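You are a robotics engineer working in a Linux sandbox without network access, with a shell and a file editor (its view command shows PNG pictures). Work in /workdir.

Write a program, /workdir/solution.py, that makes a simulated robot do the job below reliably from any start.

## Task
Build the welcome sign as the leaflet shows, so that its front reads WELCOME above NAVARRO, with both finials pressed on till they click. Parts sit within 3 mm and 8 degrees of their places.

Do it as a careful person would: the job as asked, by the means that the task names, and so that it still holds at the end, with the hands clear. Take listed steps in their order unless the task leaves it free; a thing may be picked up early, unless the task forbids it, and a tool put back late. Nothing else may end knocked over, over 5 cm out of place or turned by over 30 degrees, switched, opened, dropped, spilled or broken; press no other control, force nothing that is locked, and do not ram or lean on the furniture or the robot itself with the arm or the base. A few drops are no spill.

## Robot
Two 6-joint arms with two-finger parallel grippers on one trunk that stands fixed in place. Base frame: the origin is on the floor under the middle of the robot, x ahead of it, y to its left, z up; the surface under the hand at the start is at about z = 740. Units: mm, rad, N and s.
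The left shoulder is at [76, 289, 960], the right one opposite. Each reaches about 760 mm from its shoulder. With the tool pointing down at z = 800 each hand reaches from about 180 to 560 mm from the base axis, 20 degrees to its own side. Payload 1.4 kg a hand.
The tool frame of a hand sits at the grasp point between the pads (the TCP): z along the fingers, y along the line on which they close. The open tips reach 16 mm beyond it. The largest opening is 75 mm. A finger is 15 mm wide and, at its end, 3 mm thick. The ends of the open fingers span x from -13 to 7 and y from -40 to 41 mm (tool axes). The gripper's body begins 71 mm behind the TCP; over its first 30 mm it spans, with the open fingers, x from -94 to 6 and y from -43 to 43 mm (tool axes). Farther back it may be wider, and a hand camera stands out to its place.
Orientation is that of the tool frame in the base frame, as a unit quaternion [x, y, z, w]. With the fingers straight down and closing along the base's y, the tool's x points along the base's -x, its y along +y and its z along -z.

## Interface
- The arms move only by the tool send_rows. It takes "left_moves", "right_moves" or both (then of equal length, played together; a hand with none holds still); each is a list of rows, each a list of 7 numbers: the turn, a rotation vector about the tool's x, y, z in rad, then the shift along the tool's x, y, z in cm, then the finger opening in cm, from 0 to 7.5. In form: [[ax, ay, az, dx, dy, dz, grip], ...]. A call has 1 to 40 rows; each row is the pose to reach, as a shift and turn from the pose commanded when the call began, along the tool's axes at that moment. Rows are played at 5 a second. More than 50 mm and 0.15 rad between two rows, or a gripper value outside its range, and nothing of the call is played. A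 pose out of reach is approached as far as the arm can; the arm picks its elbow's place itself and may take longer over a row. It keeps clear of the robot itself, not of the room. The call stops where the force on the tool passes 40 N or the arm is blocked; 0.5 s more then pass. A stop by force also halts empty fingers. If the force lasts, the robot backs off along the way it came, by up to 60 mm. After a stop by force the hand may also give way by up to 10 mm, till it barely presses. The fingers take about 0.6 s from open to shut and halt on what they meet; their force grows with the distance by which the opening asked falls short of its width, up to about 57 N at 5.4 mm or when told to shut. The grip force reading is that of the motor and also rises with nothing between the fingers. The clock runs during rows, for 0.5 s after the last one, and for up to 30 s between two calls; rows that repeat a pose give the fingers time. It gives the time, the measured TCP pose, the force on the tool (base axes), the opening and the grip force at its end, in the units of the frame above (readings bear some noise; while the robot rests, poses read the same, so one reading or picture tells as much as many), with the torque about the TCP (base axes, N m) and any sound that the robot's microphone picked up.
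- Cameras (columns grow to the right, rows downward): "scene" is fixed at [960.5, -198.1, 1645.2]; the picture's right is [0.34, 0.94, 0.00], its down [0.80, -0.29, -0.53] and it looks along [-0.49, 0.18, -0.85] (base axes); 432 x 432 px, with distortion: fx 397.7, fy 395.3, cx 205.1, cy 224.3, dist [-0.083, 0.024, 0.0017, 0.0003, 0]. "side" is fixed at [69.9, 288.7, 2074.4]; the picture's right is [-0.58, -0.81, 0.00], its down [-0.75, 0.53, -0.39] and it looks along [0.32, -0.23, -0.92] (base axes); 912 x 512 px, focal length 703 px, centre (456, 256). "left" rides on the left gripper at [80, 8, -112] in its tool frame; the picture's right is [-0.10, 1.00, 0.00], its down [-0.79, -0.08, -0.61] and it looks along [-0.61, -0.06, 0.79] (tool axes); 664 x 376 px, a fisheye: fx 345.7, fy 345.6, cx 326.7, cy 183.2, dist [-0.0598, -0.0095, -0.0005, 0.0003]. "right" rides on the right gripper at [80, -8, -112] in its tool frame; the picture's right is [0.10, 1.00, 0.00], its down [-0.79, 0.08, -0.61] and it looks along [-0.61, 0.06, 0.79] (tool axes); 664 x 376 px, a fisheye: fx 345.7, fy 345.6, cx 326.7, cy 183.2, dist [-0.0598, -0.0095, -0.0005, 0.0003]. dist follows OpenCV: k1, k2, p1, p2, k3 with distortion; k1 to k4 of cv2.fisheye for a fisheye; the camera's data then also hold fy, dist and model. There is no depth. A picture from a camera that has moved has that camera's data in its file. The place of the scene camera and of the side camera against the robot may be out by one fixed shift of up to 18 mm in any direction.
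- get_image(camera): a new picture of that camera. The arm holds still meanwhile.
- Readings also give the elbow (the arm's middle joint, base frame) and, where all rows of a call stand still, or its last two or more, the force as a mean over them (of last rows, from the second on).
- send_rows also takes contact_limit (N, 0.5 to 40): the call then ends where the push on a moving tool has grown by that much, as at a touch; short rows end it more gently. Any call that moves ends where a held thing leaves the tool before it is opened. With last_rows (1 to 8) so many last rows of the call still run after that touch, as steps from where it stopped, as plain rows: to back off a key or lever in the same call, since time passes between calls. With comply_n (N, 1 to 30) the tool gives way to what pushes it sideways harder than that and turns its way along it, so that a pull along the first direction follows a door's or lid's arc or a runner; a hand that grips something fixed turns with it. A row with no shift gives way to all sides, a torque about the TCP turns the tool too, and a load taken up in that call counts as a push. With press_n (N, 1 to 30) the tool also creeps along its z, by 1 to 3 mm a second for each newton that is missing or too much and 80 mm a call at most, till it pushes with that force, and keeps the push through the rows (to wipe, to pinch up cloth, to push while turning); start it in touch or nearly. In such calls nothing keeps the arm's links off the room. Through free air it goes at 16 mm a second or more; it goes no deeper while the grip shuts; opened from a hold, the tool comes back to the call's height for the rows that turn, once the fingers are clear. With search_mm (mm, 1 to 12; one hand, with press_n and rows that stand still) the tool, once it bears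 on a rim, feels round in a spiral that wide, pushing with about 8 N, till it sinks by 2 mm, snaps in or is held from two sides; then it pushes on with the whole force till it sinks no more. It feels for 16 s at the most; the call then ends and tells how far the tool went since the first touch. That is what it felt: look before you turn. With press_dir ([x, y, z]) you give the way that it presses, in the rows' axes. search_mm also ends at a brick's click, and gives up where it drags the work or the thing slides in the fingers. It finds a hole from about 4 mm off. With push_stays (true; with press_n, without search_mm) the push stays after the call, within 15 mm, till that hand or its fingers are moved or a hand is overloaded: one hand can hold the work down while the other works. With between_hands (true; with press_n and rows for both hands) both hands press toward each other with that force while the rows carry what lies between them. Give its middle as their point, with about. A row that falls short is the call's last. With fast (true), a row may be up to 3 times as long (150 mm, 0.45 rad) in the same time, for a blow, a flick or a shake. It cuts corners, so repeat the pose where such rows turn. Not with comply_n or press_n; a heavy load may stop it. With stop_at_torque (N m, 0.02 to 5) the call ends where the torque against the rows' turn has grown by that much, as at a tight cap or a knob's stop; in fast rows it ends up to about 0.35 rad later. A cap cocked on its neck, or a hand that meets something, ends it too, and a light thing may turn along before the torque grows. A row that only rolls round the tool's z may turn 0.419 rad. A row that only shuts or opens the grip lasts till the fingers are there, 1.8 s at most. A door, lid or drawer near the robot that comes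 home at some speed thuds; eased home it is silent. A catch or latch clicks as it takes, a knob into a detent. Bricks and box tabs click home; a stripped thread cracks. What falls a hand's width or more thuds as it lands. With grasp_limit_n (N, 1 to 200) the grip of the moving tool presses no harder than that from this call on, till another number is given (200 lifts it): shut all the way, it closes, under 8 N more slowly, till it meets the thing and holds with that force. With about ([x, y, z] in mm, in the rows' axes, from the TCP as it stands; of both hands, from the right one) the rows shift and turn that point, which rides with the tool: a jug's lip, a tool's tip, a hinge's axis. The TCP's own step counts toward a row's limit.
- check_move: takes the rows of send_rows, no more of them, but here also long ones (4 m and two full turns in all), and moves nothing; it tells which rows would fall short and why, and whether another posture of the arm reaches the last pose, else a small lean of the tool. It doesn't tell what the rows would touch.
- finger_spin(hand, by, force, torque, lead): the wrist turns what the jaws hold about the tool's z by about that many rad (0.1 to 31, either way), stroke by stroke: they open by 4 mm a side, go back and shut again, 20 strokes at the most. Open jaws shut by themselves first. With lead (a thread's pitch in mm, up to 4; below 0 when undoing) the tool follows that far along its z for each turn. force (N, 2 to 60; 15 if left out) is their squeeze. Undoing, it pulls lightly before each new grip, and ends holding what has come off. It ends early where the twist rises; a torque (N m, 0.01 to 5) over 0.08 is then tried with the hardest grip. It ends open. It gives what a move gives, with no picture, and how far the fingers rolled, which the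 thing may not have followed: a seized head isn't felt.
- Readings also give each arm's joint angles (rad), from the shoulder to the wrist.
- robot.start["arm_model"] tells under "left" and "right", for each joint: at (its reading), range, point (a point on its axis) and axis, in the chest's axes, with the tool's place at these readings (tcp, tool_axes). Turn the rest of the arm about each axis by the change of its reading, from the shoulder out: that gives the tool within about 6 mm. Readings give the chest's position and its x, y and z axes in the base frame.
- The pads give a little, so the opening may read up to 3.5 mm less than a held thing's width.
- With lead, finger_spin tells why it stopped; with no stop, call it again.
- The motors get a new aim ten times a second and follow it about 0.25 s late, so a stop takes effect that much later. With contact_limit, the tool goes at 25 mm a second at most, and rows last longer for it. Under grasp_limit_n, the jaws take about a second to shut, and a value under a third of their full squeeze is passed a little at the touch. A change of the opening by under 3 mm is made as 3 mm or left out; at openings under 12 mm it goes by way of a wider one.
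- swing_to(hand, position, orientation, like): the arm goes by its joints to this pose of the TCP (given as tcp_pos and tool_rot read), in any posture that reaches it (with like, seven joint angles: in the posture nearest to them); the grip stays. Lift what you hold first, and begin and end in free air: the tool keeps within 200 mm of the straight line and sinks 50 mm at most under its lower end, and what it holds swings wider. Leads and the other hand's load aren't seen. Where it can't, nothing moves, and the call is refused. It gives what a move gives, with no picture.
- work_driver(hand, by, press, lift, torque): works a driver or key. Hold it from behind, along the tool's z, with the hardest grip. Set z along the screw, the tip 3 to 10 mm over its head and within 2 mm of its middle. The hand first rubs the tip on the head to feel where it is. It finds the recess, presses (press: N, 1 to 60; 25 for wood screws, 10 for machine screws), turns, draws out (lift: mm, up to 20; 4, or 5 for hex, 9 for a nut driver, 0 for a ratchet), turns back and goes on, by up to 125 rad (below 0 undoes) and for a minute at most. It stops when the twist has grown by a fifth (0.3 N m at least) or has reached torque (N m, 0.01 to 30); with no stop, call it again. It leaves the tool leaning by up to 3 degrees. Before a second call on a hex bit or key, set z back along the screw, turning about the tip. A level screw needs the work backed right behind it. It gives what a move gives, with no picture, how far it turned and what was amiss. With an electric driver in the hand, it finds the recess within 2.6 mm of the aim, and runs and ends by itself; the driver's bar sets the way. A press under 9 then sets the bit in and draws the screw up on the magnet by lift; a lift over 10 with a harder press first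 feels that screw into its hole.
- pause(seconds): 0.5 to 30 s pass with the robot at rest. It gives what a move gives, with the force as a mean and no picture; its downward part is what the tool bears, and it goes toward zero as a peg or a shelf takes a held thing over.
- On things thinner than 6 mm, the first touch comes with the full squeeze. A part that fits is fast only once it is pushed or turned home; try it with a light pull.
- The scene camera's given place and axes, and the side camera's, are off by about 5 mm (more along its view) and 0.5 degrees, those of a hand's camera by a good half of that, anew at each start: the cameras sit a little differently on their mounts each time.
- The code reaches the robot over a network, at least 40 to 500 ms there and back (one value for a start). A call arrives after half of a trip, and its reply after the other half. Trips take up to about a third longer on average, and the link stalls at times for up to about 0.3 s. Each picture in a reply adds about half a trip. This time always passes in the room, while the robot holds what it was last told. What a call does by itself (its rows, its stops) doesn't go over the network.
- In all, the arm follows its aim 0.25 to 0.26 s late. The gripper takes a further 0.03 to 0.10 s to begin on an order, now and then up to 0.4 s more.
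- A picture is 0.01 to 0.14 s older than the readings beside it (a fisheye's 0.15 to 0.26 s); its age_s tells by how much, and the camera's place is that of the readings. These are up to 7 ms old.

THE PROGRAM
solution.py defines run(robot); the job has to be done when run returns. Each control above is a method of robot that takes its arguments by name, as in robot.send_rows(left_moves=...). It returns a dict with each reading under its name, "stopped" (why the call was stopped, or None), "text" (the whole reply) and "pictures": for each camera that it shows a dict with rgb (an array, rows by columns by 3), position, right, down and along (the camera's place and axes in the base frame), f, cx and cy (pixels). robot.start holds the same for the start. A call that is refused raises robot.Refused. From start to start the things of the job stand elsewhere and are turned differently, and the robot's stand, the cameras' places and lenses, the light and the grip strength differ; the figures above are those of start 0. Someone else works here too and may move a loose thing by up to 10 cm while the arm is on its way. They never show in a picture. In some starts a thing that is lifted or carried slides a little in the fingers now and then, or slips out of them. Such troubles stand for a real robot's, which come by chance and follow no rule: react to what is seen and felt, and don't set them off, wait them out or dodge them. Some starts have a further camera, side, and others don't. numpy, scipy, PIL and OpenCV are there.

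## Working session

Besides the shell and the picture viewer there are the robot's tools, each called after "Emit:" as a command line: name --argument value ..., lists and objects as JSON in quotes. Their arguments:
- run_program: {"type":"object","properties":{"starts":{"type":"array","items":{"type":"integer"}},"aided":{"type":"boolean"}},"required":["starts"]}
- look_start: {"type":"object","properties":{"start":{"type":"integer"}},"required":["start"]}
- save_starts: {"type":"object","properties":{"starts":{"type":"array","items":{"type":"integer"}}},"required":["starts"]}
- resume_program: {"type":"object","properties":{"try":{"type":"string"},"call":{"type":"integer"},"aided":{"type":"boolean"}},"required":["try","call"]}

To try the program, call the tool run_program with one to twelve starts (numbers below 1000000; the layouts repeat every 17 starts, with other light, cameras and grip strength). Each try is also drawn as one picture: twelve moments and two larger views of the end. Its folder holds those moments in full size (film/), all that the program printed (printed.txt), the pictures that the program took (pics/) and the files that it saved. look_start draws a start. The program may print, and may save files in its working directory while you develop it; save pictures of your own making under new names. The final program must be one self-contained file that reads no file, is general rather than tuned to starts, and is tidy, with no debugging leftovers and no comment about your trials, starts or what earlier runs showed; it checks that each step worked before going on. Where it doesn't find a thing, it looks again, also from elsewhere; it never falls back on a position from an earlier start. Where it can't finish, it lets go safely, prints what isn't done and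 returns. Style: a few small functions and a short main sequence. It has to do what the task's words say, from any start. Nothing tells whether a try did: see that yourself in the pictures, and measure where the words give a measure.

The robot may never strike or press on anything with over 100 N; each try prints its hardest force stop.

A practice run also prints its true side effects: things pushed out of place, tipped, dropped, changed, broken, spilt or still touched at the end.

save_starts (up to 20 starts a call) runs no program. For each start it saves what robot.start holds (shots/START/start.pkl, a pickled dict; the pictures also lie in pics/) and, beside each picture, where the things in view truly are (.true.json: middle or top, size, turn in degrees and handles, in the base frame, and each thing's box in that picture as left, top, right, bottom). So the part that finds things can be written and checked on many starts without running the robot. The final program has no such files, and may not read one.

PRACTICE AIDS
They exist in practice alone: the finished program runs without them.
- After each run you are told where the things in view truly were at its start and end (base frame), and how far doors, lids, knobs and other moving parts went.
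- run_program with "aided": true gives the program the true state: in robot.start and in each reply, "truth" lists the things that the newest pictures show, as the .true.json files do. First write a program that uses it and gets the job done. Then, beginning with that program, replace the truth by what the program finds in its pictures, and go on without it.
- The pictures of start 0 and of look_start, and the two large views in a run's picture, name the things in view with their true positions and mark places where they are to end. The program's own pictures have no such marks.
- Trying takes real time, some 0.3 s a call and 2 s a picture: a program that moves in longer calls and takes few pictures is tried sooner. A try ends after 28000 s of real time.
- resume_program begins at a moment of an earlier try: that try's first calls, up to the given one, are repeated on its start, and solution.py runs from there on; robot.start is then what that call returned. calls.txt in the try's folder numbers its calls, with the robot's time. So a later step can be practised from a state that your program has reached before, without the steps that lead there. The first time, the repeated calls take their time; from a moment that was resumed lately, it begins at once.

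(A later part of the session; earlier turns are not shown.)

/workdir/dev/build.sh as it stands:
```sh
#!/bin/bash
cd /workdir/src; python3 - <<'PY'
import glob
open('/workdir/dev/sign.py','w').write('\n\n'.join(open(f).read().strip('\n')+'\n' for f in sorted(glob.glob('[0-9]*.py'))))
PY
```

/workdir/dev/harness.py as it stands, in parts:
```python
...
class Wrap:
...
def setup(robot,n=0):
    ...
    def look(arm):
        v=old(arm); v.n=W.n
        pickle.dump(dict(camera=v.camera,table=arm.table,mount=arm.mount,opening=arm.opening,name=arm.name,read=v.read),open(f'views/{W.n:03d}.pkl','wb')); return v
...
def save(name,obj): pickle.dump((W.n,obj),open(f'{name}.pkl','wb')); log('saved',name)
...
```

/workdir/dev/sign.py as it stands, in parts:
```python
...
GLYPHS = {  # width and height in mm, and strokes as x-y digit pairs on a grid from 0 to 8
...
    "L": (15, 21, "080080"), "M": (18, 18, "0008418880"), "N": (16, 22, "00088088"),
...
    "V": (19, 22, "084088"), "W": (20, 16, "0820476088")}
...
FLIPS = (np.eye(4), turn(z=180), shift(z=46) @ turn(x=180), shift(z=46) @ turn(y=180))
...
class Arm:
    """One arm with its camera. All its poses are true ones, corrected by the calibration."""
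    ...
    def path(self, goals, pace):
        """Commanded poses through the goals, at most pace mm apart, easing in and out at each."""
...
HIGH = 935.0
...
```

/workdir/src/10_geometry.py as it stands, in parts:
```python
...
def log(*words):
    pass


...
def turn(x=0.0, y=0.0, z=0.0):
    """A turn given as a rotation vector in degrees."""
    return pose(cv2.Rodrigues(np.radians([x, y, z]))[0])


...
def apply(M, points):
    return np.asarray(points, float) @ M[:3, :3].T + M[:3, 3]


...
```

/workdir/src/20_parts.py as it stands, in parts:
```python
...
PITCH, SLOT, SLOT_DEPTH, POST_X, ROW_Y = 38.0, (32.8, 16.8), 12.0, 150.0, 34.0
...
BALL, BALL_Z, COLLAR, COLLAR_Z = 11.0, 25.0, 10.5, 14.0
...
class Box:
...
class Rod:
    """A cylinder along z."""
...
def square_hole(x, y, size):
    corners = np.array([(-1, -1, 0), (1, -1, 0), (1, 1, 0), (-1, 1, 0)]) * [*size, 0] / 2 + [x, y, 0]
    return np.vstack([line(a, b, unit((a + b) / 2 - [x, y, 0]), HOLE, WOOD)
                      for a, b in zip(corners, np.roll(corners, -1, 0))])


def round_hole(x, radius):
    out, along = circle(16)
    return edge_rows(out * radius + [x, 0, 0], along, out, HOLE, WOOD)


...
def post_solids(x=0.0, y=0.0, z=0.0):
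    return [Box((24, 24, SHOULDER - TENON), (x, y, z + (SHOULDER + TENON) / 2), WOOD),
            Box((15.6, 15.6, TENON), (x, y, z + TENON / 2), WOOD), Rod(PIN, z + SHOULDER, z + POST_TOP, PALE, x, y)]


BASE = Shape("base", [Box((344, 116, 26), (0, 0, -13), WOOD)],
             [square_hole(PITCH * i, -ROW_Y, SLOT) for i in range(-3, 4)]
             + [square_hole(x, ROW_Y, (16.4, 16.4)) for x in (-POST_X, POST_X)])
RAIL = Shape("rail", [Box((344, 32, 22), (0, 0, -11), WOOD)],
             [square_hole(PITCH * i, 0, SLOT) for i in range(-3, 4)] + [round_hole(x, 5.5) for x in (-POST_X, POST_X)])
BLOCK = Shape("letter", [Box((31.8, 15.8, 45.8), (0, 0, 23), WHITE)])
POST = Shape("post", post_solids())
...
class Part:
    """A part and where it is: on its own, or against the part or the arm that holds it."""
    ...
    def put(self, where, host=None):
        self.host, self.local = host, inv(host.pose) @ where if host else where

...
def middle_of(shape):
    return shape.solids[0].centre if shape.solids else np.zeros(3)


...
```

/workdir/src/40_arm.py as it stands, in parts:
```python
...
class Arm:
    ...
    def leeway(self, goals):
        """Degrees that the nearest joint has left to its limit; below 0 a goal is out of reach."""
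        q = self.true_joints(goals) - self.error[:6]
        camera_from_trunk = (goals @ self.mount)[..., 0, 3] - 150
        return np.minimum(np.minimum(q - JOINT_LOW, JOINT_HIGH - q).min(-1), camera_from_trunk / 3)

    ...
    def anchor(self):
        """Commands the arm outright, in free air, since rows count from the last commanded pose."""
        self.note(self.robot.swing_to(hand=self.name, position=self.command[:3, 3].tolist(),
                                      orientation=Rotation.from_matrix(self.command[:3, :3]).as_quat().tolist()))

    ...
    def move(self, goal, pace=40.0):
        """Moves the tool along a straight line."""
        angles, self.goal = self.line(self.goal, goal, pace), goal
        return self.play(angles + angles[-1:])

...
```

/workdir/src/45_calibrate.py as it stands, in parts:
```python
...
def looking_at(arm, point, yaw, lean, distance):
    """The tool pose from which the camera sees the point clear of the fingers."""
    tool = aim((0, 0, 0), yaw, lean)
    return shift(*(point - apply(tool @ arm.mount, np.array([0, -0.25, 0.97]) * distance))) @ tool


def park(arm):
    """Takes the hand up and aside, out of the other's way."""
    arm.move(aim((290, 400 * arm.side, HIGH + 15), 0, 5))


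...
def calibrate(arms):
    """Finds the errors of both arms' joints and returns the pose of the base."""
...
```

```bash
cd /workdir && cat src/10_geometry.py src/20_parts.py src/30_vision.py
```

```text
"""Builds the welcome sign: WELCOME on the rail above NAVARRO on the base.

The arms first calibrate themselves on the sign's base. Every part is then found by fitting
its edges in the hand cameras, before it is taken, while it is held and after it is let go.
Lengths are in mm, poses are 4 x 4 matrices in the robot's base frame.
"""
import functools
import itertools

import cv2
import numpy as np
from scipy.optimize import least_squares
from scipy.spatial.transform import Rotation

cv2.setNumThreads(1)

TABLE = 740.0


class Trouble(Exception):
    """A step did not work out."""


def log(*words):
    pass


# ---------------------------------------------------------------- poses

def pose(R=np.eye(3), p=(0, 0, 0)):
    M = np.eye(4)
    M[:3, :3], M[:3, 3] = R, p
    return M


def shift(x=0.0, y=0.0, z=0.0):
    return pose(p=(x, y, z))


def turn(x=0.0, y=0.0, z=0.0):
    """A turn given as a rotation vector in degrees."""
    return pose(cv2.Rodrigues(np.radians([x, y, z]))[0])


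def nudge(step):
    """The pose for a shift (mm) and a rotation vector (degrees)."""
    return shift(*step[:3]) @ turn(*step[3:6])


def step_of(M):
    return np.r_[M[:3, 3], Rotation.from_matrix(M[:3, :3]).as_rotvec(degrees=True)]


def inv(M):
    return np.linalg.inv(M)


def apply(M, points):
    return np.asarray(points, float) @ M[:3, :3].T + M[:3, 3]


def unit(v):
    return v / np.maximum(np.linalg.norm(v, axis=-1, keepdims=True), 1e-9)


def heading(M):
    """The direction of a pose's x axis on the table, in degrees."""
    return np.degrees(np.arctan2(M[1, 0], M[0, 0]))


def tilt(M):
    return np.degrees(np.arccos(np.clip(M[2, 2], -1, 1)))


def blend(A, B, t):
    """The pose a share t of the straight way from A to B."""
    spin = step_of(inv(A) @ B)[3:] * t
    return pose((A @ turn(*spin))[:3, :3], A[:3, 3] + (B[:3, 3] - A[:3, 3]) * t)


def aim(position, yaw=0.0, lean=0.0):
    """A tool pose that points down and leans outward, toward the direction yaw."""
    return shift(*position) @ turn(z=yaw) @ turn(y=180 - lean)


def ramp(x, low, high):
    return np.clip((x - low) / (high - low), 0, 1)


# ---------------------------------------------------------------- kinematics

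UPPER_ARM, FOREARM, FOREARM_BEND = 264.0, np.hypot(245, 60), np.degrees(np.arctan2(60, 245))
WRIST, REACH, CRANK = 74.0, 166.2, 44.0
JOINT_LOW = np.array([-110, -85, FOREARM_BEND + 14, -86, -85, -115])
JOINT_HIGH = np.array([110, 115, 170, 86, 85, 115])


def forward(side, q):
    """The tool pose for joint angles in degrees; side is 1 for the left arm, -1 for the right."""
    return (shift(60, 300 * side, 960) @ turn(z=q[0]) @ shift(20) @ turn(y=q[1]) @ shift(z=UPPER_ARM)
            @ turn(y=q[2] - 90) @ shift(245, 0, 60) @ turn(y=q[3]) @ shift(WRIST) @ turn(z=q[4])
            @ turn(x=q[5]) @ shift(REACH, 0, -CRANK) @ turn(y=90))


def inverse(side, M):
    """Joint angles for tool poses (one or many); a pose too far away gives a stretched arm."""
    x, y, z, p = (M[..., :3, i] for i in range(4))
    wx, wy, wz = np.moveaxis(p - REACH * z - CRANK * x - [60, 300 * side, 960], -1, 0)
    swing = np.arctan2(wy, wx)
    out = np.stack([np.cos(swing), np.sin(swing), 0 * swing], -1)
    across = np.cross([0, 0, 1], out)
    yaw = np.arcsin(np.clip((z * across).sum(-1), -1, 1))
    pitch = np.arctan2(-z[..., 2], (z * out).sum(-1))
    up = out * np.sin(pitch)[..., None] + np.cos(pitch)[..., None] * [0, 0, 1]
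    roll = np.arctan2((y * up).sum(-1), -(x * up).sum(-1))
    r, h = np.hypot(wx, wy) - 20 - WRIST * np.cos(pitch), wz + WRIST * np.sin(pitch)
    bend = np.arccos(np.clip((r * r + h * h - UPPER_ARM ** 2 - FOREARM ** 2) / (2 * UPPER_ARM * FOREARM), -1, 1))
    lift = np.arctan2(r, h) - np.arctan2(FOREARM * np.sin(bend), UPPER_ARM + FOREARM * np.cos(bend))
    elbow = bend + np.radians(FOREARM_BEND)
    return np.degrees(np.stack([swing, lift, elbow, pitch - lift - elbow + np.pi / 2, yaw, roll], -1))


# ---------------------------------------------------------------- the parts

OUTLINE, CREASE, HOLE = range(3)
COLOURS = WHITE, WOOD, PALE, BRASS, GREEN, BLACK = range(6)
PITCH, SLOT, SLOT_DEPTH, POST_X, ROW_Y = 38.0, (32.8, 16.8), 12.0, 150.0, 34.0
TENON, SHOULDER, POST_TOP, PIN = 16.0, 82.0, 118.0, 5.0
BALL, BALL_Z, COLLAR, COLLAR_Z = 11.0, 25.0, 10.5, 14.0
FINGER = ((16, -2, 3), (0, -15, 5.7), (-11, -22, 7.6), (-45, -45, 23), (-72, -70, 36))  # z, back edge's x, thickness


def edge_rows(points, along, inward, kind, colour):
    """Edge samples as rows: point, direction, way into the face beside it, kind, colour of that face."""
    rows = np.empty((len(points), 11))
    rows[:, :3], rows[:, 3:6], rows[:, 6:9], rows[:, 9], rows[:, 10] = points, along, inward, kind, colour
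    return rows


def line(a, b, inward, kind, colour, gap=3.0):
    a, b = np.array(a, float), np.array(b, float)
    length = np.linalg.norm(b - a)
    share = np.linspace(1.5 / length, 1 - 1.5 / length, int(np.clip(length / gap, 3, 45)))
    return edge_rows(a + share[:, None] * (b - a), (b - a) / length, inward, kind, colour)


def circle(count):
    angle = np.arange(count) * 2 * np.pi / count
    return np.c_[np.cos(angle), np.sin(angle), 0 * angle], np.c_[-np.sin(angle), np.cos(angle), 0 * angle]


class Box:
    def __init__(self, size, centre, colour):
        self.half, self.centre, self.colour = np.array(size) / 2, np.array(centre, float), colour

    def edges(self, eye):
        rows = []
        for (i, j), si, sj in itertools.product(((0, 1), (0, 2), (1, 2)), (-1, 1), (-1, 1)):
            one, other, along = np.eye(3)[i] * si, np.eye(3)[j] * sj, np.eye(3)[3 - i - j] * self.half
            middle = self.centre + (one + other) * self.half
            facing = unit(eye - middle) @ np.c_[one, other]
            if facing.max() > 0 and not 0 < facing.min() < 0.08:
                inward = -other if facing[0] > facing[1] else -one
                rows.append(line(middle - along, middle + along, inward, int(facing.min() > 0), self.colour))
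        return np.vstack(rows)


class Rod:
    """A cylinder along z."""

    def __init__(self, radius, low, high, colour, x=0.0, y=0.0):
        self.radius, self.colour = radius, colour
        self.half = np.array([0.85 * radius, 0.85 * radius, (high - low) / 2])
        self.centre = np.array([x, y, (low + high) / 2])

    def edges(self, eye):
        eye, up = eye - self.centre, self.half * [0, 0, 1]
        out, along = circle(20)
        near = (unit(eye - out * self.radius) * out).sum(1)
        rows = []
        for end in (-up, up):
            cap_seen = (eye - end) @ end > 0
            keep = (near < -0.2) if cap_seen else (near > 0.2)
            inward = -out[keep] if cap_seen else -unit(end)
            rows.append(edge_rows(self.centre + end + out[keep] * self.radius, along[keep], inward, OUTLINE, self.colour))
        spread = np.arccos(min(self.radius / max(np.hypot(*eye[:2]), 1e-6), 1))
        for angle in np.arctan2(eye[1], eye[0]) + np.array([-spread, spread]):
            rim = np.array([np.cos(angle), np.sin(angle), 0]) * self.radius
            rows.append(line(self.centre + rim - up, self.centre + rim + up, -unit(rim), OUTLINE, self.colour, 2))
        return np.vstack(rows)


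class Ball:
    def __init__(self, radius, z, colour):
        self.radius, self.colour = radius, colour
        self.half, self.centre = np.full(3, 0.72 * radius), np.array([0, 0, z])

    def edges(self, eye):
        way = unit(eye - self.centre)
        first = unit(np.cross(way, [0.3, 0.5, 0.8]))
        out, along = (v @ np.array([first, np.cross(way, first), way]) for v in circle(36))
        return edge_rows(self.centre + out * self.radius, along, -out, OUTLINE, self.colour)


def square_hole(x, y, size):
    corners = np.array([(-1, -1, 0), (1, -1, 0), (1, 1, 0), (-1, 1, 0)]) * [*size, 0] / 2 + [x, y, 0]
    return np.vstack([line(a, b, unit((a + b) / 2 - [x, y, 0]), HOLE, WOOD)
                      for a, b in zip(corners, np.roll(corners, -1, 0))])


def round_hole(x, radius):
    out, along = circle(16)
    return edge_rows(out * radius + [x, 0, 0], along, out, HOLE, WOOD)


class Shape:
    """A part's solids and the holes in its top. x runs along the rows, y to the sign's back, z up."""

    def __init__(self, name, solids, holes=()):
        self.name, self.solids, self.holes = name, solids, list(holes)

    def edges(self, eye):
        return np.vstack([solid.edges(eye) for solid in self.solids] + (self.holes if eye[2] > 0 else []))


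class Fingers:
    """The outer edges and the ends of the wide open fingers, in the tool frame."""
    solids = []

    def edges(self, eye):
        rows = []
        for s in (-1, 1):
            end, knee, root = np.array([(6.5, 40.5, 15), (6.7, 45, -11.3), (7.1, 50.8, -26)]) * [1, s, 1]
            rows += [line(end, knee, [0, -s, 0], OUTLINE, BLACK, 1.5), line(knee, root, [0, -s, 0], OUTLINE, BLACK, 1.5),
                     edge_rows(np.tile([6.5, 38.3 * s, 16], (4, 1)), [0, 1, 0], [0, 0, -1], OUTLINE, BLACK)]
        return np.vstack(rows)


def post_solids(x=0.0, y=0.0, z=0.0):
    return [Box((24, 24, SHOULDER - TENON), (x, y, z + (SHOULDER + TENON) / 2), WOOD),
            Box((15.6, 15.6, TENON), (x, y, z + TENON / 2), WOOD), Rod(PIN, z + SHOULDER, z + POST_TOP, PALE, x, y)]


BASE = Shape("base", [Box((344, 116, 26), (0, 0, -13), WOOD)],
             [square_hole(PITCH * i, -ROW_Y, SLOT) for i in range(-3, 4)]
             + [square_hole(x, ROW_Y, (16.4, 16.4)) for x in (-POST_X, POST_X)])
RAIL = Shape("rail", [Box((344, 32, 22), (0, 0, -11), WOOD)],
             [square_hole(PITCH * i, 0, SLOT) for i in range(-3, 4)] + [round_hole(x, 5.5) for x in (-POST_X, POST_X)])
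BLOCK = Shape("letter", [Box((31.8, 15.8, 45.8), (0, 0, 23), WHITE)])
POST = Shape("post", post_solids())
FINIAL = Shape("finial", [Ball(BALL, BALL_Z, BRASS), Rod(COLLAR, 0, COLLAR_Z, BRASS)])
HOLDER = Shape("holder", [Box((72, 72, 25), (0, 0, 12.5), PALE)])
BASE_WITH_POSTS = Shape("base", BASE.solids + post_solids(-POST_X, ROW_Y, -TENON) + post_solids(POST_X, ROW_Y, -TENON))


class Part:
    """A part and where it is: on its own, or against the part or the arm that holds it."""

    def __init__(self, shape, where, letter=""):
        self.shape, self.letter = shape, letter
        self.put(where)

    def put(self, where, host=None):
        self.host, self.local = host, inv(host.pose) @ where if host else where

    @property
    def pose(self):
        return self.host.pose @ self.local if self.host else self.local

    @property
    def middle(self):
        return apply(self.pose, middle_of(self.shape))

    def __str__(self):
        return f"{self.shape.name} {self.letter}".strip()


def middle_of(shape):
    return shape.solids[0].centre if shape.solids else np.zeros(3)


def blocked(points, eye, parts):
    """Which of the points are hidden from the eye by these parts."""
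    hidden = np.zeros(len(points), bool)
    for part in parts:
        into = inv(part.pose)
        start, way = apply(into, eye), (points - eye) @ into[:3, :3].T + 1e-9
        for solid in part.shape.solids:
            ends = (solid.centre - start + np.array([[[-1]], [[1]]]) * (solid.half - 0.3)) / way
            enter, leave = ends.min(0).max(1), ends.max(0).min(1)
            hidden |= (enter < leave) & (enter < 1) & (leave > 0)
    return hidden
# ---------------------------------------------------------------- pictures

def hand_hulls(opening):
    """Convex pieces, as points in the tool frame, that cover the gripper as its own camera sees it."""
    hulls = [list(itertools.product((-94, 9), np.linspace(-62, 62, 9), (-70, -105)))]
    for s in (-1, 1):
        rings = [[(x, s * (opening / 2 + y), z) for x in (back, 7) for y in (0, thick)] for z, back, thick in FINGER]
        hulls += [a + b for a, b in zip(rings, rings[1:])]
    return [np.array(hull, float) for hull in hulls]


def table_colour(rgb):
    """The colour of the green table in a camera's picture."""
    smooth = cv2.GaussianBlur(rgb.astype(np.float32), (0, 0), 2) + 1
    red, green = smooth[..., 0], smooth[..., 1]
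    lit = green > 50
    greenest = np.percentile((red / green)[lit], 15)
    return np.median(smooth[lit & (red / green < greenest + 0.06)], axis=0)


class View:
    """A hand camera's picture, with the camera's pose and maps of the colours in it."""

    def __init__(self, picture, camera, table, mount, opening):
        self.focal = np.array([picture["f"], picture["fy"]])
        self.middle, self.bend = np.array([picture["cx"], picture["cy"]]), np.array(picture["dist"])
        self.camera, self.tool = camera, camera @ inv(mount)
        self.rgb, self.balance = np.ascontiguousarray(picture["rgb"], np.uint8), np.float32([0.81, 1, 0.835] / table)
        red, green, blue = cv2.split(cv2.GaussianBlur(self.rgb * self.balance, (0, 0), 0.8) + 0.06)
        warm, cold = np.log(red / green), np.log(blue / green)
        neutral = ramp(warm, -0.13, -0.07) * ramp(warm, 0.16, 0.10) * ramp(cold, -0.3, -0.2)
        brass = ramp(cold, -0.42, -0.55) * ramp(warm, 0.5, 0.4) * ramp(warm, -0.1, 0.0)
        colours = (neutral, ramp(warm, 0.15, 0.27), ramp(warm, 0.0, 0.08) * ramp(cold, -0.1, -0.2),
                   brass, ramp(warm, -0.07, -0.13) * (1 - brass), ramp(green, 0.75, 0.55))
        self.colours = [np.uint8(255 * colour) for colour in colours]
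        self.lens = self.lens_mask()
        self.clear = self.lens.copy()
        for hull in hand_hulls(opening):
            corners = cv2.convexHull(np.int32(self.project(apply(self.tool, hull)).round()))
            cv2.fillConvexPoly(self.clear, corners, 0)
        self.clear = cv2.erode(self.clear, np.ones((3, 3)))

    def lens_mask(self):
        """Where the fisheye's circle holds a picture."""
        inside = np.zeros(self.rgb.shape[:2], np.uint8)
        cv2.circle(inside, tuple(int(c) for c in self.middle), int(0.93 * self.focal[0]), 255, -1)
        inside[:4], inside[-4:], inside[:, :4], inside[:, -4:] = 0, 0, 0, 0
        return inside

    @property
    def eye(self):
        return self.camera[:3, 3]

    def project(self, points):
        x, y, z = np.moveaxis((points - self.eye) @ self.camera[:3, :3], -1, 0)
        radius = np.hypot(x, y) + 1e-9
        angle = np.minimum(np.arctan2(radius, z), 1.45)
        scale = angle * np.polyval([*self.bend[::-1], 1], angle * angle) / radius
        return np.stack([x * scale, y * scale], -1) * self.focal + self.middle

    def light(self, pixels):
        """The picture at these pixels, balanced so that the table has the same colour in every camera."""
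        return sample(self.rgb, pixels, cv2.INTER_CUBIC) * 255 * self.balance

    def shows(self, points):
        """Which of the points lie in the picture and clear of the gripper."""
        return sample(self.clear, self.project(np.reshape(points, (1, -1, 3))))[0] > 0.99

    def pixels_at(self, height):
        """Where the places of the table's map, raised by a height, lie in the picture."""
        coarse = self.project(plane(shift(z=TABLE + height), MAP_X[::2] + CELL / 2, MAP_Y[::2] + CELL / 2))
        return cv2.resize(np.float32(coarse), (len(MAP_X), len(MAP_Y)))


def sample(image, pixels, smooth=cv2.INTER_LINEAR):
    """The image's values, from 0 to 1, at pixels given as an array of shape (n, m, 2)."""
    return cv2.remap(image, np.float32(pixels), None, smooth) / np.float32(255)


def plane(M, xs, ys):
    """The grid of points xs by ys in a pose's x-y plane."""
    return apply(M, np.stack([*np.meshgrid(xs, ys), np.zeros((len(ys), len(xs)))], -1))


# ---------------------------------------------------------------- fitting a shape's edges

STEP = 0.5
RESTING = (6, 6, 0.8, 0.4, 0.4, 6)


class Scan:
    """How strongly a view shows an edge along the normal of each visible edge sample of a shape."""

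    def __init__(self, view, shape, where, others, reach):
        rows = shape.edges(apply(inv(where), view.eye))
        points = apply(where, rows[:, :3])
        pixels = view.project(points)
        clear = view.lens if isinstance(shape, Fingers) else view.clear
        seen = (sample(clear, pixels[None])[0] > 0.99) & ~blocked(points, view.eye, [Part(shape, where), *others])
        rows, self.points, self.pixels = rows[seen], points[seen], pixels[seen]
        self.count = len(rows)
        if not self.count:
            return
        along, inward = (view.project(self.points + 0.1 * rows[:, i:i + 3] @ where[:3, :3].T) - self.pixels for i in (3, 6))
        along = unit(along)
        self.normals = along[:, ::-1] * [1, -1]
        self.normals *= np.where((self.normals * inward).sum(1) > 0, -1, 1)[:, None]
        self.offsets = np.arange(-reach - 3, reach + 3.01, STEP)
        across = self.pixels[:, None] + self.offsets[:, None] * self.normals[:, None]
        profile = sum(view.light(across + k * along[:, None]) for k in (-1, 0, 1)) / 3
        inside = np.zeros(across.shape[:2], np.float32)
        for colour in np.unique(rows[:, 10]).astype(int):
            inside[rows[:, 10] == colour] = sample(view.colours[colour], across[rows[:, 10] == colour])
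        drop = profile[:, 4:-8] - profile[:, 8:-4]
        self.slope = np.where(rows[:, 9:10] == HOLE, np.maximum(drop[..., 0], 0), np.linalg.norm(drop, axis=-1))
        fitting = np.maximum(inside[:, :-12], inside[:, 2:-10])
        fitting = np.where(rows[:, 9:10] == CREASE, np.minimum(fitting, inside[:, 10:-2]), fitting)
        level = np.minimum(profile[:, 4:-8].max(-1), profile[:, 8:-4].max(-1))
        self.strength = fitting * self.slope / (self.slope + 0.04 + 0.08 * level)
        self.offsets = self.offsets[6:-6]
        arms = self.points - apply(where, middle_of(shape))
        moves = [np.eye(3)[i] for i in range(3)] + [np.radians(np.cross(np.eye(3)[i], arms)) for i in range(3)]
        self.gain = np.stack([((view.project(self.points + 0.1 * m) - self.pixels) * self.normals).sum(1) * 10
                              for m in moves], 1)

    def peaks(self):
        """Each sample's best edge: its offset in pixels and its strength."""
        before, at, after = self.slope[:, :-2], self.slope[:, 1:-1], self.slope[:, 2:]
        worth = self.strength[:, 1:-1] * ((at >= before) & (at > after))
        best = (worth * np.exp(-0.7 * (self.offsets[1:-1] / self.offsets[-1]) ** 2)).argmax(1)
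        i = np.arange(self.count)
        a, b, c = before[i, best], at[i, best], after[i, best]
        finer = np.clip(0.5 * (a - c) / np.minimum(a - 2 * b + c, -1e-9), -1, 1)
        return self.offsets[best + 1] + finer * STEP, worth[i, best]


def moved(where, shape, step):
    """The pose after a step along and about the base frame's axes through the shape's middle."""
    middle = apply(where, middle_of(shape))
    return shift(*middle) @ nudge(step) @ shift(*-middle) @ where


class Fit:
    """The pose at which a shape's edges lie best on those in the views.

    doubt holds the standard deviations of the guess, along and about the given axes. share tells
    how many of the visible edge samples were met, and count how many there are.
    """

    def __init__(self, views, shape, guess, doubt, others=(), axes=np.eye(3), search=True):
        self.shape, self.others, self.pose = shape, others, guess
        self.views = views
        self.spread = np.kron(np.eye(2), axes) * np.array(doubt, float)
        self.state, self.share, self.count = np.zeros(6), 0.0, 0
        if search:
            self.search(guess)
        for _ in range(5):
            if self.refine(guess, 3.5) < 0.5:
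                break
        self.refine(guess, 2.0)

    def scans(self, reach):
        return [s for s in (Scan(v, self.shape, self.pose, self.others, reach) for v in self.views) if s.count]

    def search(self, guess):
        """Tries many poses within the doubt, ever closer around the best ones."""
        dice = np.random.default_rng(0)
        for width, reach in ((1.0, 24), (0.4, 10)):
            scans = self.scans(reach)
            if not scans:
                return
            gain = np.vstack([s.gain for s in scans]) @ self.spread
            strength = np.vstack([s.strength for s in scans])
            tries = dice.normal(size=(700, 6)) * width
            for blur in (3, 2, 1.5, 1):
                soft = np.pad(cv2.GaussianBlur(np.float32(strength), (13, 1), blur), ((0, 0), (1, 1)))
                column = np.clip(np.rint((tries @ gain.T + reach) / STEP).astype(int) + 1, 0, soft.shape[1] - 1)
                worth = soft[np.arange(len(soft)), column].mean(1) - 0.004 * ((self.state + tries) ** 2).sum(1)
                best = tries[np.argsort(-worth)[:14]]
                tries = np.vstack([best, np.repeat(best, 28, 0) + dice.normal(size=(392, 6)) * 0.1 * width * blur])
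            self.state = self.state + best[0]
            self.pose = moved(guess, self.shape, self.spread @ self.state)

    def refine(self, guess, reach):
        """Moves the edges onto the nearest ones seen; returns how many pixels they went."""
        scans = self.scans(reach)
        self.count = sum(s.count for s in scans)
        if not scans:
            return 0
        gain = np.vstack([s.gain for s in scans]) @ self.spread
        offset, strength = np.hstack([s.peaks() for s in scans])
        change = np.zeros(6)
        for width in np.geomspace(reach / 2, reach / 4, 5):
            weight = ramp(strength, 0.15, 0.6) / (1 + ((offset - gain @ change) / width) ** 2) ** 2
            self.weights = gain.T @ (gain * weight[:, None]) + np.eye(6)
            change = np.linalg.solve(self.weights, gain.T @ (weight * offset) - self.state)
        self.state = self.state + change
        self.pose = moved(guess, self.shape, self.spread @ self.state)
        self.met = (strength > 0.3) & (np.abs(offset - gain @ change) < 0.8)
        self.share = self.met.mean()
        return np.abs(gain @ change).max()

    def good(self, share=0.55, count=25):
        return self.share >= share and self.count >= count
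```

```bash
cd /workdir && cat src/33_read.py src/35_find.py src/40_arm.py src/45_calibrate.py solution.py
```

```text
# ---------------------------------------------------------------- reading a block's letter

GLYPHS = {  # width and height in mm, and strokes as x-y digit pairs on a grid from 0 to 8
    "A": (19, 22, "004880 2262"), "C": (19, 21, "827150301103051738587786"), "E": (16, 21, "80000888 0474"),
    "L": (15, 21, "080080"), "M": (18, 18, "0008418880"), "N": (16, 22, "00088088"),
    "O": (18, 19, "50718385775838170503113050"), "R": (17, 22, "00086887856303 4380"),
    "V": (19, 22, "084088"), "W": (20, 16, "0820476088")}
FACES = ((shift(0, -8, 29) @ turn(x=90), 1.0), (shift(0, 0, 46), 0.43))
FLIPS = (np.eye(4), turn(z=180), shift(z=46) @ turn(x=180), shift(z=46) @ turn(y=180))


def glyph(letter, size):
    """The letter as a dark-on-white picture of 27 by 29 pixels of a millimetre."""
    width, height, strokes = GLYPHS[letter]
    picture = np.full((29 * 4, 27 * 4), 255, np.uint8)
    for stroke in strokes.split():
        points = (np.array(list(stroke), float).reshape(-1, 2) / 8 - 0.5) * [width, -height] * size
        cv2.polylines(picture, [np.int32(points * 4 + [54, 58])], False, 0, 14, cv2.LINE_AA)
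    return cv2.GaussianBlur(np.float32(cv2.resize(picture, (27, 29), interpolation=cv2.INTER_AREA)), (0, 0), 1.0)


TEMPLATES = {letter: [glyph(letter, size) for size in (0.92, 1.0, 1.08)] for letter in GLYPHS}


def letter_scores(view, where, others=()):
    """How well each letter matches the front and top of a block at this pose; above 0 speaks for it."""
    scores = np.zeros(len(GLYPHS))
    for face, scale in FACES:
        grid = plane(where @ face, np.arange(-15, 16) * scale, np.arange(16, -17, -1) * scale)
        pixels = view.project(grid)
        detail = np.linalg.det([pixels[16, 17] - pixels[16, 16], pixels[17, 16] - pixels[16, 16]])
        inner = grid[5:-5:2, 5:-5:2].reshape(-1, 3)
        seen = (view.shows(inner) & ~blocked(inner, view.eye, others)).mean()
        if detail > 0.1 and seen > 0.9:
            picture = view.light(pixels).mean(-1)
            picture = np.minimum(picture / (cv2.blur(cv2.dilate(picture, np.ones((7, 7))), (7, 7)) + 0.02), 0.92)
            match = [max(cv2.matchTemplate(picture, t, cv2.TM_CCOEFF_NORMED).max() for t in sizes) for sizes in TEMPLATES.values()]
            scores += (np.array(match) * ramp(picture[5:-5, 5:-5].std(), 0.02, 0.05) - 0.5) * min(detail, 1)
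    return scores
# ---------------------------------------------------------------- finding parts on the table

CELL = 2.0
MAP_X, MAP_Y = np.arange(132, 900, CELL), np.arange(-680, 680, CELL)


def column_map(views, colour, heights):
    """For each place on the table, how many of the views show this colour at all the heights above it."""
    total, seen = np.zeros((2, len(MAP_Y), len(MAP_X)), np.float32)
    for view in views:
        pixels = [view.pixels_at(height) for height in heights]
        clear = np.min([sample(view.clear, p) for p in pixels], axis=0)
        near = ramp(np.hypot(*np.meshgrid(MAP_X - view.eye[0], MAP_Y - view.eye[1])), 650, 350)
        total += clear * near * np.min([sample(view.colours[colour], p) for p in pixels], axis=0)
        seen += clear * near
    return np.float32((total + 0.003) / (seen + 0.01))


def footprints(chart, size, yaws, least):
    """Poses on the table where the chart shows a rectangle of this size, the clearest first."""
    radius = int(np.hypot(*size) / 2 / CELL) + 4
    x, y = np.meshgrid(*[np.arange(-radius, radius + 1) * CELL] * 2)
    scores = []
    for yaw in np.radians(yaws):
        beyond = np.maximum(np.abs(x * np.cos(yaw) + y * np.sin(yaw)) - size[0] / 2,
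                            np.abs(y * np.cos(yaw) - x * np.sin(yaw)) - size[1] / 2)
        inside, ring = ramp(beyond, 0.5, -1.5), (beyond > 1) & (beyond < 6)
        scores.append(cv2.filter2D(chart, -1, np.float32(inside / inside.sum() - 0.8 * ring / ring.sum())))
    best, which = np.max(scores, axis=0), np.argmax(scores, axis=0)
    rows, columns = np.nonzero((best > least) & (best == cv2.dilate(best, np.ones((7, 7)))))
    order = np.argsort(-best[rows, columns])
    return [shift(MAP_X[c], MAP_Y[r], TABLE) @ turn(z=yaws[which[r, c]]) for r, c in zip(rows[order], columns[order])]


def find_plank(views, shape, doubt, others=()):
    """The fit of the base or the rail where it lies on the table, or None."""
    size = shape.solids[0].half * 2
    chart = column_map(views, WOOD, [size[2]])
    yaws = np.arange(-140, -39, 3) if shape is BASE else np.arange(-180, 0, 3)
    fits = [Fit(views, shape, spot @ shift(z=size[2]), doubt, others)
            for spot in footprints(chart, size[:2], yaws, 0.25)[:4]]
    return max((f for f in fits if f.good(0.5, 120)), key=lambda f: f.share * f.count, default=None)


def best_views(views, where, shape):
    """The views that show a part at this pose, the nearest first."""
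    middle = apply(where, middle_of(shape))
    around = middle + np.vstack([np.eye(3), -np.eye(3)]) * 14
    return sorted((v for v in views if v.shows(around).all()), key=lambda v: np.linalg.norm(v.eye - middle))


def read_block(views, spot, others):
    """The letter block that stands or lies at this spot, if its letter can be read."""
    fits = [Fit([view], BLOCK, spot, (4, 4, 2, 0.5, 0.5, 10), others) for view in best_views(views, spot, BLOCK)[:4]]
    fits = sorted((f for f in fits if f.good()), key=lambda f: -f.share)
    if fits:
        turns = [min(FLIPS, key=lambda flip: np.linalg.norm(step_of(inv(fits[0].pose) @ f.pose @ flip))) for f in fits]
        scores = np.array([sum(letter_scores(f.views[0], f.pose @ t @ flip, others) for f, t in zip(fits, turns)) for flip in FLIPS])
        flip, letter = np.unravel_index(scores.argmax(), scores.shape)
        if scores.max() > 0.15:
            return Part(BLOCK, fits[0].pose @ FLIPS[flip], list(GLYPHS)[letter])


def fit_somewhere(views, shape, spot, doubt, others):
    fits = [Fit([view], shape, spot, doubt, others) for view in best_views(views, spot, shape)[:3]]
    fits = [f for f in fits if f.good(0.6)]
    return Part(shape, max(fits, key=lambda f: f.share).pose) if fits else None


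def apart(one, other):
    return np.linalg.norm(apply(one.pose, middle_of(one.shape)) - apply(other.pose, middle_of(other.shape)))


def find_small_parts(views, known):
    """The blocks, posts and finials in the views that are not among the known parts."""
    amid_table = cv2.blur(column_map(views, GREEN, [0]), (55, 55)) > 0.35
    found = []
    for shape, colour, heights, size, foot in ((BLOCK, WHITE, [10, 25, 40], (34, 20), 0), (FINIAL, BRASS, [8, 29], (22, 22), 0),
                                               (POST, WOOD, [40, 60, 80], (26, 26), 9)):
        chart = column_map(views, colour, heights) * amid_table
        for spot in footprints(chart, size, np.arange(-180, 0, 10), 0.25)[:50]:
            spot, others = spot @ shift(z=foot), known + found
            if all(apart(Part(shape, spot), other) > 15 for other in others):
                part = read_block(views, spot, others) if shape is BLOCK else fit_somewhere(views, shape, spot, (6, 6, 2, 0.5, 0.5, 15), others)
                if part and all(apart(part, other) > 15 for other in others):
                    found.append(part)
    return found
# ---------------------------------------------------------------- the arms

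OPEN = 75.0
STIFFNESS = np.array([80, 80, 80, 10, 10, 10])  # N m for each rad by which a joint is commanded past where it stands
STICTION = np.array([0.4, 0.55, -0.55, 1, 1, 1])  # degrees of shaking that free the joints of their friction
ERROR_DOUBT = np.array([0.7, 1, 1.5, 2.5, 2, 2] + [0.4, 0.4] + [10, 6, 4] + [1, 1, 1, 0.4, 0.4, 0.4])
NO_FORCE = np.zeros(3)


def camera_of(picture):
    axes = np.array([picture["right"], picture["down"], picture["along"]]).T
    return pose(Rotation.from_matrix(axes).as_matrix(), picture["position"])


def eased(count):
    share = np.arange(1, count + 1) / count
    return share * share * (3 - 2 * share)


def row_count(start, goal, pace):
    step = step_of(inv(start) @ goal)
    return int(1.5 * max(np.linalg.norm(step[:3]) / pace, np.linalg.norm(step[3:]) / min(pace / 2, 7))) + 1


class Arm:
    """One arm with its camera. All its poses are true ones, corrected by the calibration."""

    def __init__(self, robot, name, side):
        self.robot, self.name, self.side = robot, name, side
        self.error, self.droop = np.zeros(len(ERROR_DOUBT)), np.zeros(6)
        self.note(robot.start)
        picture = robot.start["pictures"][name]
        self.given_mount = self.mount = inv(self.read) @ camera_of(picture)
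        self.table = table_colour(picture["rgb"])
        self.command, self.goal, self.grip, self.load = self.read, self.pose, OPEN, 0.0

    def note(self, reply):
        self.reply = reply
        self.read = pose(Rotation.from_quat(reply[self.name + "_tool_rot"]).as_matrix(), reply[self.name + "_tcp_pos"])
        self.pose = self.corrected(self.read, self.error)
        self.opening = reply[self.name + "_gripper_width"]

    @staticmethod
    def joint_error(q, error):
        """Offsets of the joints and their sag under the arm's weight."""
        return error[:6] + [0, error[6] * np.sin(np.radians(q[1])), 0, error[7] * np.sin(np.radians(q[1:4].sum())), 0, 0]

    def corrected(self, read, error):
        q = inverse(self.side, read)
        true = forward(self.side, q + self.joint_error(q, error)) @ inv(forward(self.side, q)) @ read
        return shift(*error[8:11]) @ true @ nudge(error[11:])

    def true_joints(self, goals):
        return inverse(self.side, shift(*-self.error[8:11]) @ goals @ inv(nudge(self.error[11:])))

    def joints(self, goal):
        """The joints' readings with the tool at the goal, or as near as they allow."""
        q = self.true_joints(goal)
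        return np.clip(q - self.joint_error(q, self.error), JOINT_LOW - 1.5, JOINT_HIGH + 1.5)

    def tool_at(self, q):
        return self.corrected(forward(self.side, q), self.error)

    def leeway(self, goals):
        """Degrees that the nearest joint has left to its limit; below 0 a goal is out of reach."""
        q = self.true_joints(goals) - self.error[:6]
        camera_from_trunk = (goals @ self.mount)[..., 0, 3] - 150
        return np.minimum(np.minimum(q - JOINT_LOW, JOINT_HIGH - q).min(-1), camera_from_trunk / 3)

    def give(self, q, force, lever=NO_FORCE):
        """Degrees by which the soft joints give when the tool pushes with a force (N) at a lever from the TCP."""
        here = forward(self.side, q)
        moves = [forward(self.side, q + np.degrees(1e-4) * joint) @ inv(here) for joint in np.eye(6)]
        point = here[:3, 3] + lever
        return np.degrees([(apply(move, point) - point) @ force / 0.1 for move in moves] / STIFFNESS)

    def look(self):
        picture = self.robot.get_image(camera=self.name)["pictures"][self.name]
        read = camera_of(picture) @ inv(self.given_mount)
        view = View(picture, self.corrected(read, self.error) @ self.mount, self.table, self.mount, self.opening)
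        view.read = read
        return view

    def anchor(self):
        """Commands the arm outright, in free air, since rows count from the last commanded pose."""
        self.note(self.robot.swing_to(hand=self.name, position=self.command[:3, 3].tolist(),
                                      orientation=Rotation.from_matrix(self.command[:3, :3]).as_quat().tolist()))

    def play(self, angles, **options):
        """Plays joint angles, one set a row; False if the arm was stopped on the way."""
        offset = self.droop + (self.give(angles[-1], [0, 0, self.load]) if self.load else 0)
        commands = in_small_steps(self.command, [forward(self.side, q + offset) for q in angles])
        for first in range(0, len(commands), 40):
            steps = [step_of(inv(self.command) @ command) for command in commands[first:first + 40]]
            rows = [[*np.radians(s[3:]).tolist(), *(s[:3] / 10).tolist(), float(self.grip) / 10] for s in steps]
            self.note(self.robot.send_rows(**{self.name + "_moves": rows}, **options))
            self.command = commands[first:first + 40][-1]
            if self.reply["stopped"] or "out of reach" in self.reply["text"]:
                self.command = self.read
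            if self.reply["stopped"]:
                self.goal = self.pose
                return False
        return True

    def line(self, start, goal, pace):
        return [self.joints(blend(start, goal, share)) for share in eased(row_count(start, goal, pace))]

    def move(self, goal, pace=40.0):
        """Moves the tool along a straight line."""
        angles, self.goal = self.line(self.goal, goal, pace), goal
        return self.play(angles + angles[-1:])

    def feel(self, *steps, lever=NO_FORCE, calm=10):
        """Goes through steps of (goal, force, rows), shaking the joints so that friction bends neither way nor force."""
        angles, start, strain = [], self.goal, 0
        for goal, force, count in steps:
            give = self.give(self.joints(goal), force, lever)
            angles += [self.joints(blend(start, goal, t)) + strain + (give - strain) * t for t in np.arange(1, count + 1) / count]
            start, strain = goal, give
        shake = np.r_[np.full(len(angles), 0.7), np.linspace(0.7, 0, calm + 1)]
        angles, self.goal = angles + angles[-1:] * (calm + 1), start
        return self.play([q + STICTION * size * (-1) ** (i // 2) for i, (q, size) in enumerate(zip(angles, shake))])

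    def settle(self, goal):
        """Brings the tool to a goal in free air as exactly as can be, and learns how far the arm droops there."""
        for _ in range(3):
            self.feel((goal, NO_FORCE, row_count(self.goal, goal, 12)))
            short = np.linalg.norm(goal[:3, 3] - self.pose[:3, 3])
            log("   settled", goal[:3, 3] - self.pose[:3, 3], self.droop)
            self.droop = np.clip(self.droop + (self.joints(goal) - inverse(self.side, self.read)) * (0.9 if short > 1.6 else 0.3), -2, 2)
            if short < 1.6:
                return

        self.grip = opening
        self.play([self.joints(self.goal)] * 3)


def in_small_steps(start, commands):
    """The commands with rows put in wherever a step would be too long for one."""
    rows = []
    for command in commands:
        step = step_of(inv(start) @ command)
        count = int(max(np.linalg.norm(step[:3]) / 48, np.linalg.norm(step[3:]) / 8)) + 1
        rows += [blend(start, command, (i + 1) / count) for i in range(count)]
        start = command
    return rows
# ---------------------------------------------------------------- calibration

UNCALIBRATED = (10, 9, 9, 2.2, 2.2, 2.5)
HIGH = 935.0


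def looking_at(arm, point, yaw, lean, distance):
    """The tool pose from which the camera sees the point clear of the fingers."""
    tool = aim((0, 0, 0), yaw, lean)
    return shift(*(point - apply(tool @ arm.mount, np.array([0, -0.25, 0.97]) * distance))) @ tool


def park(arm):
    """Takes the hand up and aside, out of the other's way."""
    arm.move(aim((290, 400 * arm.side, HIGH + 15), 0, 5))


def first_sight_of_base(arm):
    for x, y, yaw, lean in ((440, 120, -10, 22), (330, 80, -10, 8), (400, 160, -25, 12), (330, 0, 0, 15)):
        arm.move(aim((x, y * arm.side, HIGH + 25), yaw * arm.side, lean))
        view = arm.look()
        fit = find_plank([view], BASE, UNCALIBRATED)
        if fit:
            return view, fit.pose
    raise Trouble("the sign's base was not found")


def varied_outlooks(arm, view, base, count):
    """Tool poses that show the whole base, in postures as unlike as can be, in a handy order."""
    outline = apply(base, BASE.edges(np.array([0, 0, 200]))[::4, :3])
    goals = []
    for yaw, lean, along, across, far in np.random.default_rng(0).uniform((-75, -5, -80, -50, 200), (35, 45, 80, 50, 390), (900, 5)):
        goal = looking_at(arm, apply(base, [along, across, 0]), yaw * arm.side, lean, far)
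        if goal[2, 3] > HIGH - 20 and goal[1, 3] * arm.side > -60 and goal[0, 3] < base[0, 3] + 40 and arm.leeway(goal) > 4:
            if view.shows(apply(view.tool @ inv(goal), outline)).mean() > 0.88:
                goals.append(goal)
    angles = inverse(arm.side, np.array([view.tool] + goals))
    apart = np.linalg.norm(angles[:, None] - angles, axis=-1)
    chosen, tour = [0], [0]
    for _ in goals[:count]:
        chosen.append(apart[chosen].min(0).argmax())
    while len(tour) < len(chosen):
        tour.append(min(set(chosen) - set(tour), key=lambda i: apart[tour[-1], i]))
    return [goals[i - 1] for i in tour[1:]]


def calibration_views(arm):
    """Views of the base from many sides, each with the base's pose in it."""
    view, base = first_sight_of_base(arm)
    sights = []
    for goal in varied_outlooks(arm, view, base, 10):
        arm.move(goal)
        view = arm.look()
        fit = Fit([view], BASE, base, UNCALIBRATED)
        fit = fit if fit.good(0.78, 200) else find_plank([view], BASE, UNCALIBRATED)
        if fit and fit.good(0.7, 200):
            sights.append((view, base := fit.pose))
    park(arm)
    return sights


def calibrate_mount(arm, views):
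    """Finds where the camera sits against the fingers."""
    fits = [(view, Fit([view], Fingers(), view.tool, (4, 4, 4, 0, 0, 0))) for view in views]
    shifts = [(inv(view.tool) @ fit.pose)[:3, 3] for view, fit in fits if fit.good(0.6)]
    if shifts:
        arm.mount = shift(*-np.median(shifts, axis=0)) @ arm.mount


def calibrate(arms):
    """Finds the errors of both arms' joints and returns the pose of the base."""
    for _ in range(3):
        sights = [calibration_views(arm) for arm in arms]
        if min(map(len, sights)) < 5:
            continue
        for arm, seen in zip(arms, sights):
            calibrate_mount(arm, [view for view, _ in seen])
        first = sights[0][0][1]
        doubt = np.r_[ERROR_DOUBT, ERROR_DOUBT]

        def base_at(x):
            return shift(x[-3], x[-2], TABLE + 26) @ turn(z=x[-1])

        def misfits(x):
            return np.array([step_of(inv(base_at(x) @ inv(base) @ view.camera @ inv(arm.mount)) @ arm.corrected(view.read, error))
                             for arm, seen, error in zip(arms, sights, np.split(x[:-3], 2)) for view, base in seen])

        x = np.r_[0 * doubt, first[:2, 3], heading(first)]
        for loss in ("linear", "soft_l1"):
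            x = least_squares(lambda x: np.r_[(misfits(x) / [1, 1, 1, 0.2, 0.2, 0.2]).ravel(), x[:-3] / doubt],
                              x, loss=loss, f_scale=1.5, diff_step=None, x_scale=np.r_[doubt, 3, 3, 1], max_nfev=8).x
        log("calibration", len(sights[0]), len(sights[1]), np.median(np.abs(misfits(x)), 0), np.abs(misfits(x)).max(0), x[:6], x[17:23])
        if np.percentile(np.linalg.norm(misfits(x)[:, :3], axis=1), 80) < 3:
            for arm, error in zip(arms, np.split(x[:-3], 2)):
                arm.error = error
                arm.note(arm.reply)
                arm.goal = arm.corrected(arm.command, error)
            return base_at(x)
    raise Trouble("the arms could not be calibrated on the sign's base")
import sys; sys.path.insert(0,'/workdir/dev')
from harness import *
def sync(a,g):
    c=a.as_read(g); a.note(a.robot.swing_to(hand=a.name,position=c[:3,3].tolist(),orientation=Rotation.from_matrix(c[:3,:3]).as_quat().tolist())); a.command=c
def run(robot):
    w,(arms,base)=restore('/workdir/runs/007_start8/surv.pkl',robot)
    for a in arms: a.robot=w; a.command=a.read
    rng=np.random.default_rng(1); D=[]
    for a in arms:
        g0=aim((480,60*a.side,850),0,25); a.move(shift(z=60)@g0); sync(a,g0)
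        for i in range(26):
            g=shift(*rng.normal(size=3)*5)@g0@turn(*rng.normal(size=3)*1.5); q0=inverse(a.side,a.read); c0=inverse(a.side,a.command)
            rows=a.path([g],8); c=rows[-1]; q=inverse(a.side,c); mode=0 if i<14 else 1+i%2
            if mode==1: rows=rows[:-1]+[forward(a.side,q+STICTION*2*(-1)**k*(1-k/12)) for k in range(13)]
            if mode==2: rows=rows[:-1]+a.shaken(c)
            a.play(rows); v=a.look() if mode or i>7 else None
            f=v and Fit([v],BASE,base,(3,3,3,.5,.5,1))
            D.append(dict(side=a.side,mode=mode,q0=q0,c0=c0,c=q,q=inverse(a.side,a.read),qr=np.degrees(a.reply[a.name+'_joint angles'])[[0,1,3,4,5,6]],err=step_of(inv(g)@a.tool),errw=a.tool[:3,3]-g[:3,3],true=f and (base@inv(f.pose)@v.tool)[:3,3]-g[:3,3]))
        a.move(shift(z=60)@g0); park(a)
    save('fric',D)
```

View /workdir/start0/pics/000_scene.png

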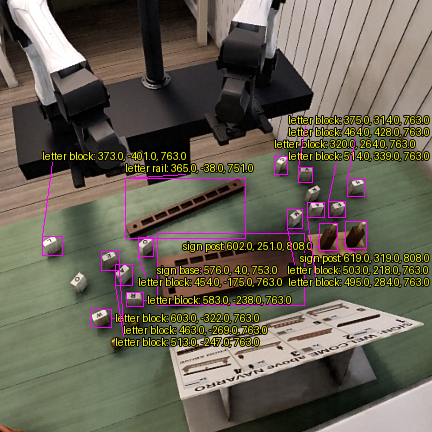

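View /workdir/start0/pics/000_side.png

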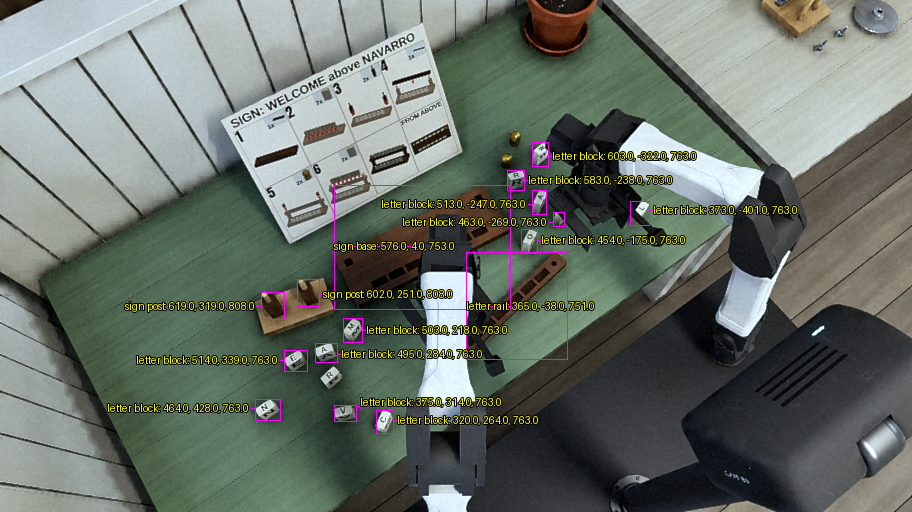

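```bash
cd /workdir && python3 - <<'EOF'
import re
p='src/10_geometry.py'; s=open(p).read()
s=s.replace("from scipy.optimize import least_squares","from scipy.optimize import least_squares, linear_sum_assignment")
open(p,'w').write(s)

p='src/20_parts.py'; s=open(p).read()
s=s.replace('''class Shape:
    """A part's solids and the holes in its top. x runs along the rows, y to the sign's back, z up."""

    def __init__(self, name, solids, holes=()):
        self.name, self.solids, self.holes = name, solids, list(holes)
''','''def skin(centre, half, gap):
    """Points on the surface of a box."""
    grid = np.array(list(itertools.product(*(np.linspace(-1, 1, int(2 * h / gap) + 2) for h in half))))
    return centre + grid[np.abs(grid).max(1) == 1] * half


class Shape:
    """A part's solids and the holes in its top. x runs along the rows, y to the sign's back, z up."""

    def __init__(self, name, solids, holes=(), symmetry=1):
        self.name, self.solids, self.holes = name, solids, list(holes)
        self.points = np.vstack([skin(solid.centre, solid.half, 14) for solid in solids])
        self.turns = np.array([turn(z=360 * i / symmetry) for i in range(symmetry)])
''')
s=s.replace('''RAIL = Shape("rail", [Box((344, 32, 22), (0, 0, -11), WOOD)],
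             [square_hole(PITCH * i, 0, SLOT) for i in range(-3, 4)] + [round_hole(x, 5.5) for x in (-POST_X, POST_X)])''','''RAIL = Shape("rail", [Box((344, 32, 22), (0, 0, -11), WOOD)],
             [square_hole(PITCH * i, 0, SLOT) for i in range(-3, 4)] + [round_hole(x, 5.5) for x in (-POST_X, POST_X)], 2)''')
s=s.replace('POST = Shape("post", post_solids())','POST = Shape("post", post_solids(), symmetry=4)')
s=s.replace('Rod(COLLAR, 0, COLLAR_Z, BRASS)])','Rod(COLLAR, 0, COLLAR_Z, BRASS)], symmetry=24)')
s=s.replace('''    def __init__(self, shape, where, letter=""):
        self.shape, self.letter = shape, letter
        self.put(where)
''','''    def __init__(self, shape, where, scores=None):
        self.shape, self.scores, self.letter = shape, scores, ""
        self.put(where)
''')
open(p,'w').write(s)

p='src/35_find.py'; s=open(p).read()
s=s.replace('''        flip, letter = np.unravel_index(scores.argmax(), scores.shape)
        if scores.max() > 0.15:
            return Part(BLOCK, fits[0].pose @ FLIPS[flip], list(GLYPHS)[letter])''','''        flip = scores.max(1).argmax()
        if scores.max() > 0.15:
            return Part(BLOCK, fits[0].pose @ FLIPS[flip], scores[flip])''')
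s=s.replace('''    return np.linalg.norm(apply(one.pose, middle_of(one.shape)) - apply(other.pose, middle_of(other.shape)))''','''    return np.linalg.norm(one.middle - other.middle)''')
s=s.replace("(55, 55)) > 0.35","(55, 55)) > 0.2")
open(p,'w').write(s)
EOF
cat > solution.py <<'EOF'
import sys; sys.path.insert(0,'/workdir/dev')
from harness import *
def outlook(arm, point, swerve=0.0, height=HIGH):
    yaw = np.degrees(np.arctan2(point[1] - 300 * arm.side, point[0] - 60)) + swerve
    for lean in range(-10, 45, 4):
        near, far = (looking_at(arm, point, yaw, lean, d) for d in (0, 100))
        goal = looking_at(arm, point, yaw, lean, 100 * (height - near[2, 3]) / (far[2, 3] - near[2, 3]))
        if arm.leeway(goal) > 5:
            return goal
def run(robot):
    w=setup(robot)
    arms=[Arm(w,'left',1),Arm(w,'right',-1)]
    for a in arms: a.anchor()
    base=calibrate(arms); log('base',base)
    save('cal',(arms,base))
    for a in arms:
        for along,across in ((390,-200),(390,-60),(390,80),(220,80),(220,-60),(220,-200),(50,-150)):
            g=outlook(a,apply(base,[-along*a.side,across,-26]),0,915)
            if g is None: log('none',along,across); continue
            a.move(g); a.look()
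        park(a)
    save('surv',(arms,base))
EOF
dev/build.sh && cd dev && python3 -c "
from dbg import *
print(len(BASE.points),len(RAIL.points),len(BLOCK.points),len(POST.points))"
```

```text
588 264 54 92
```

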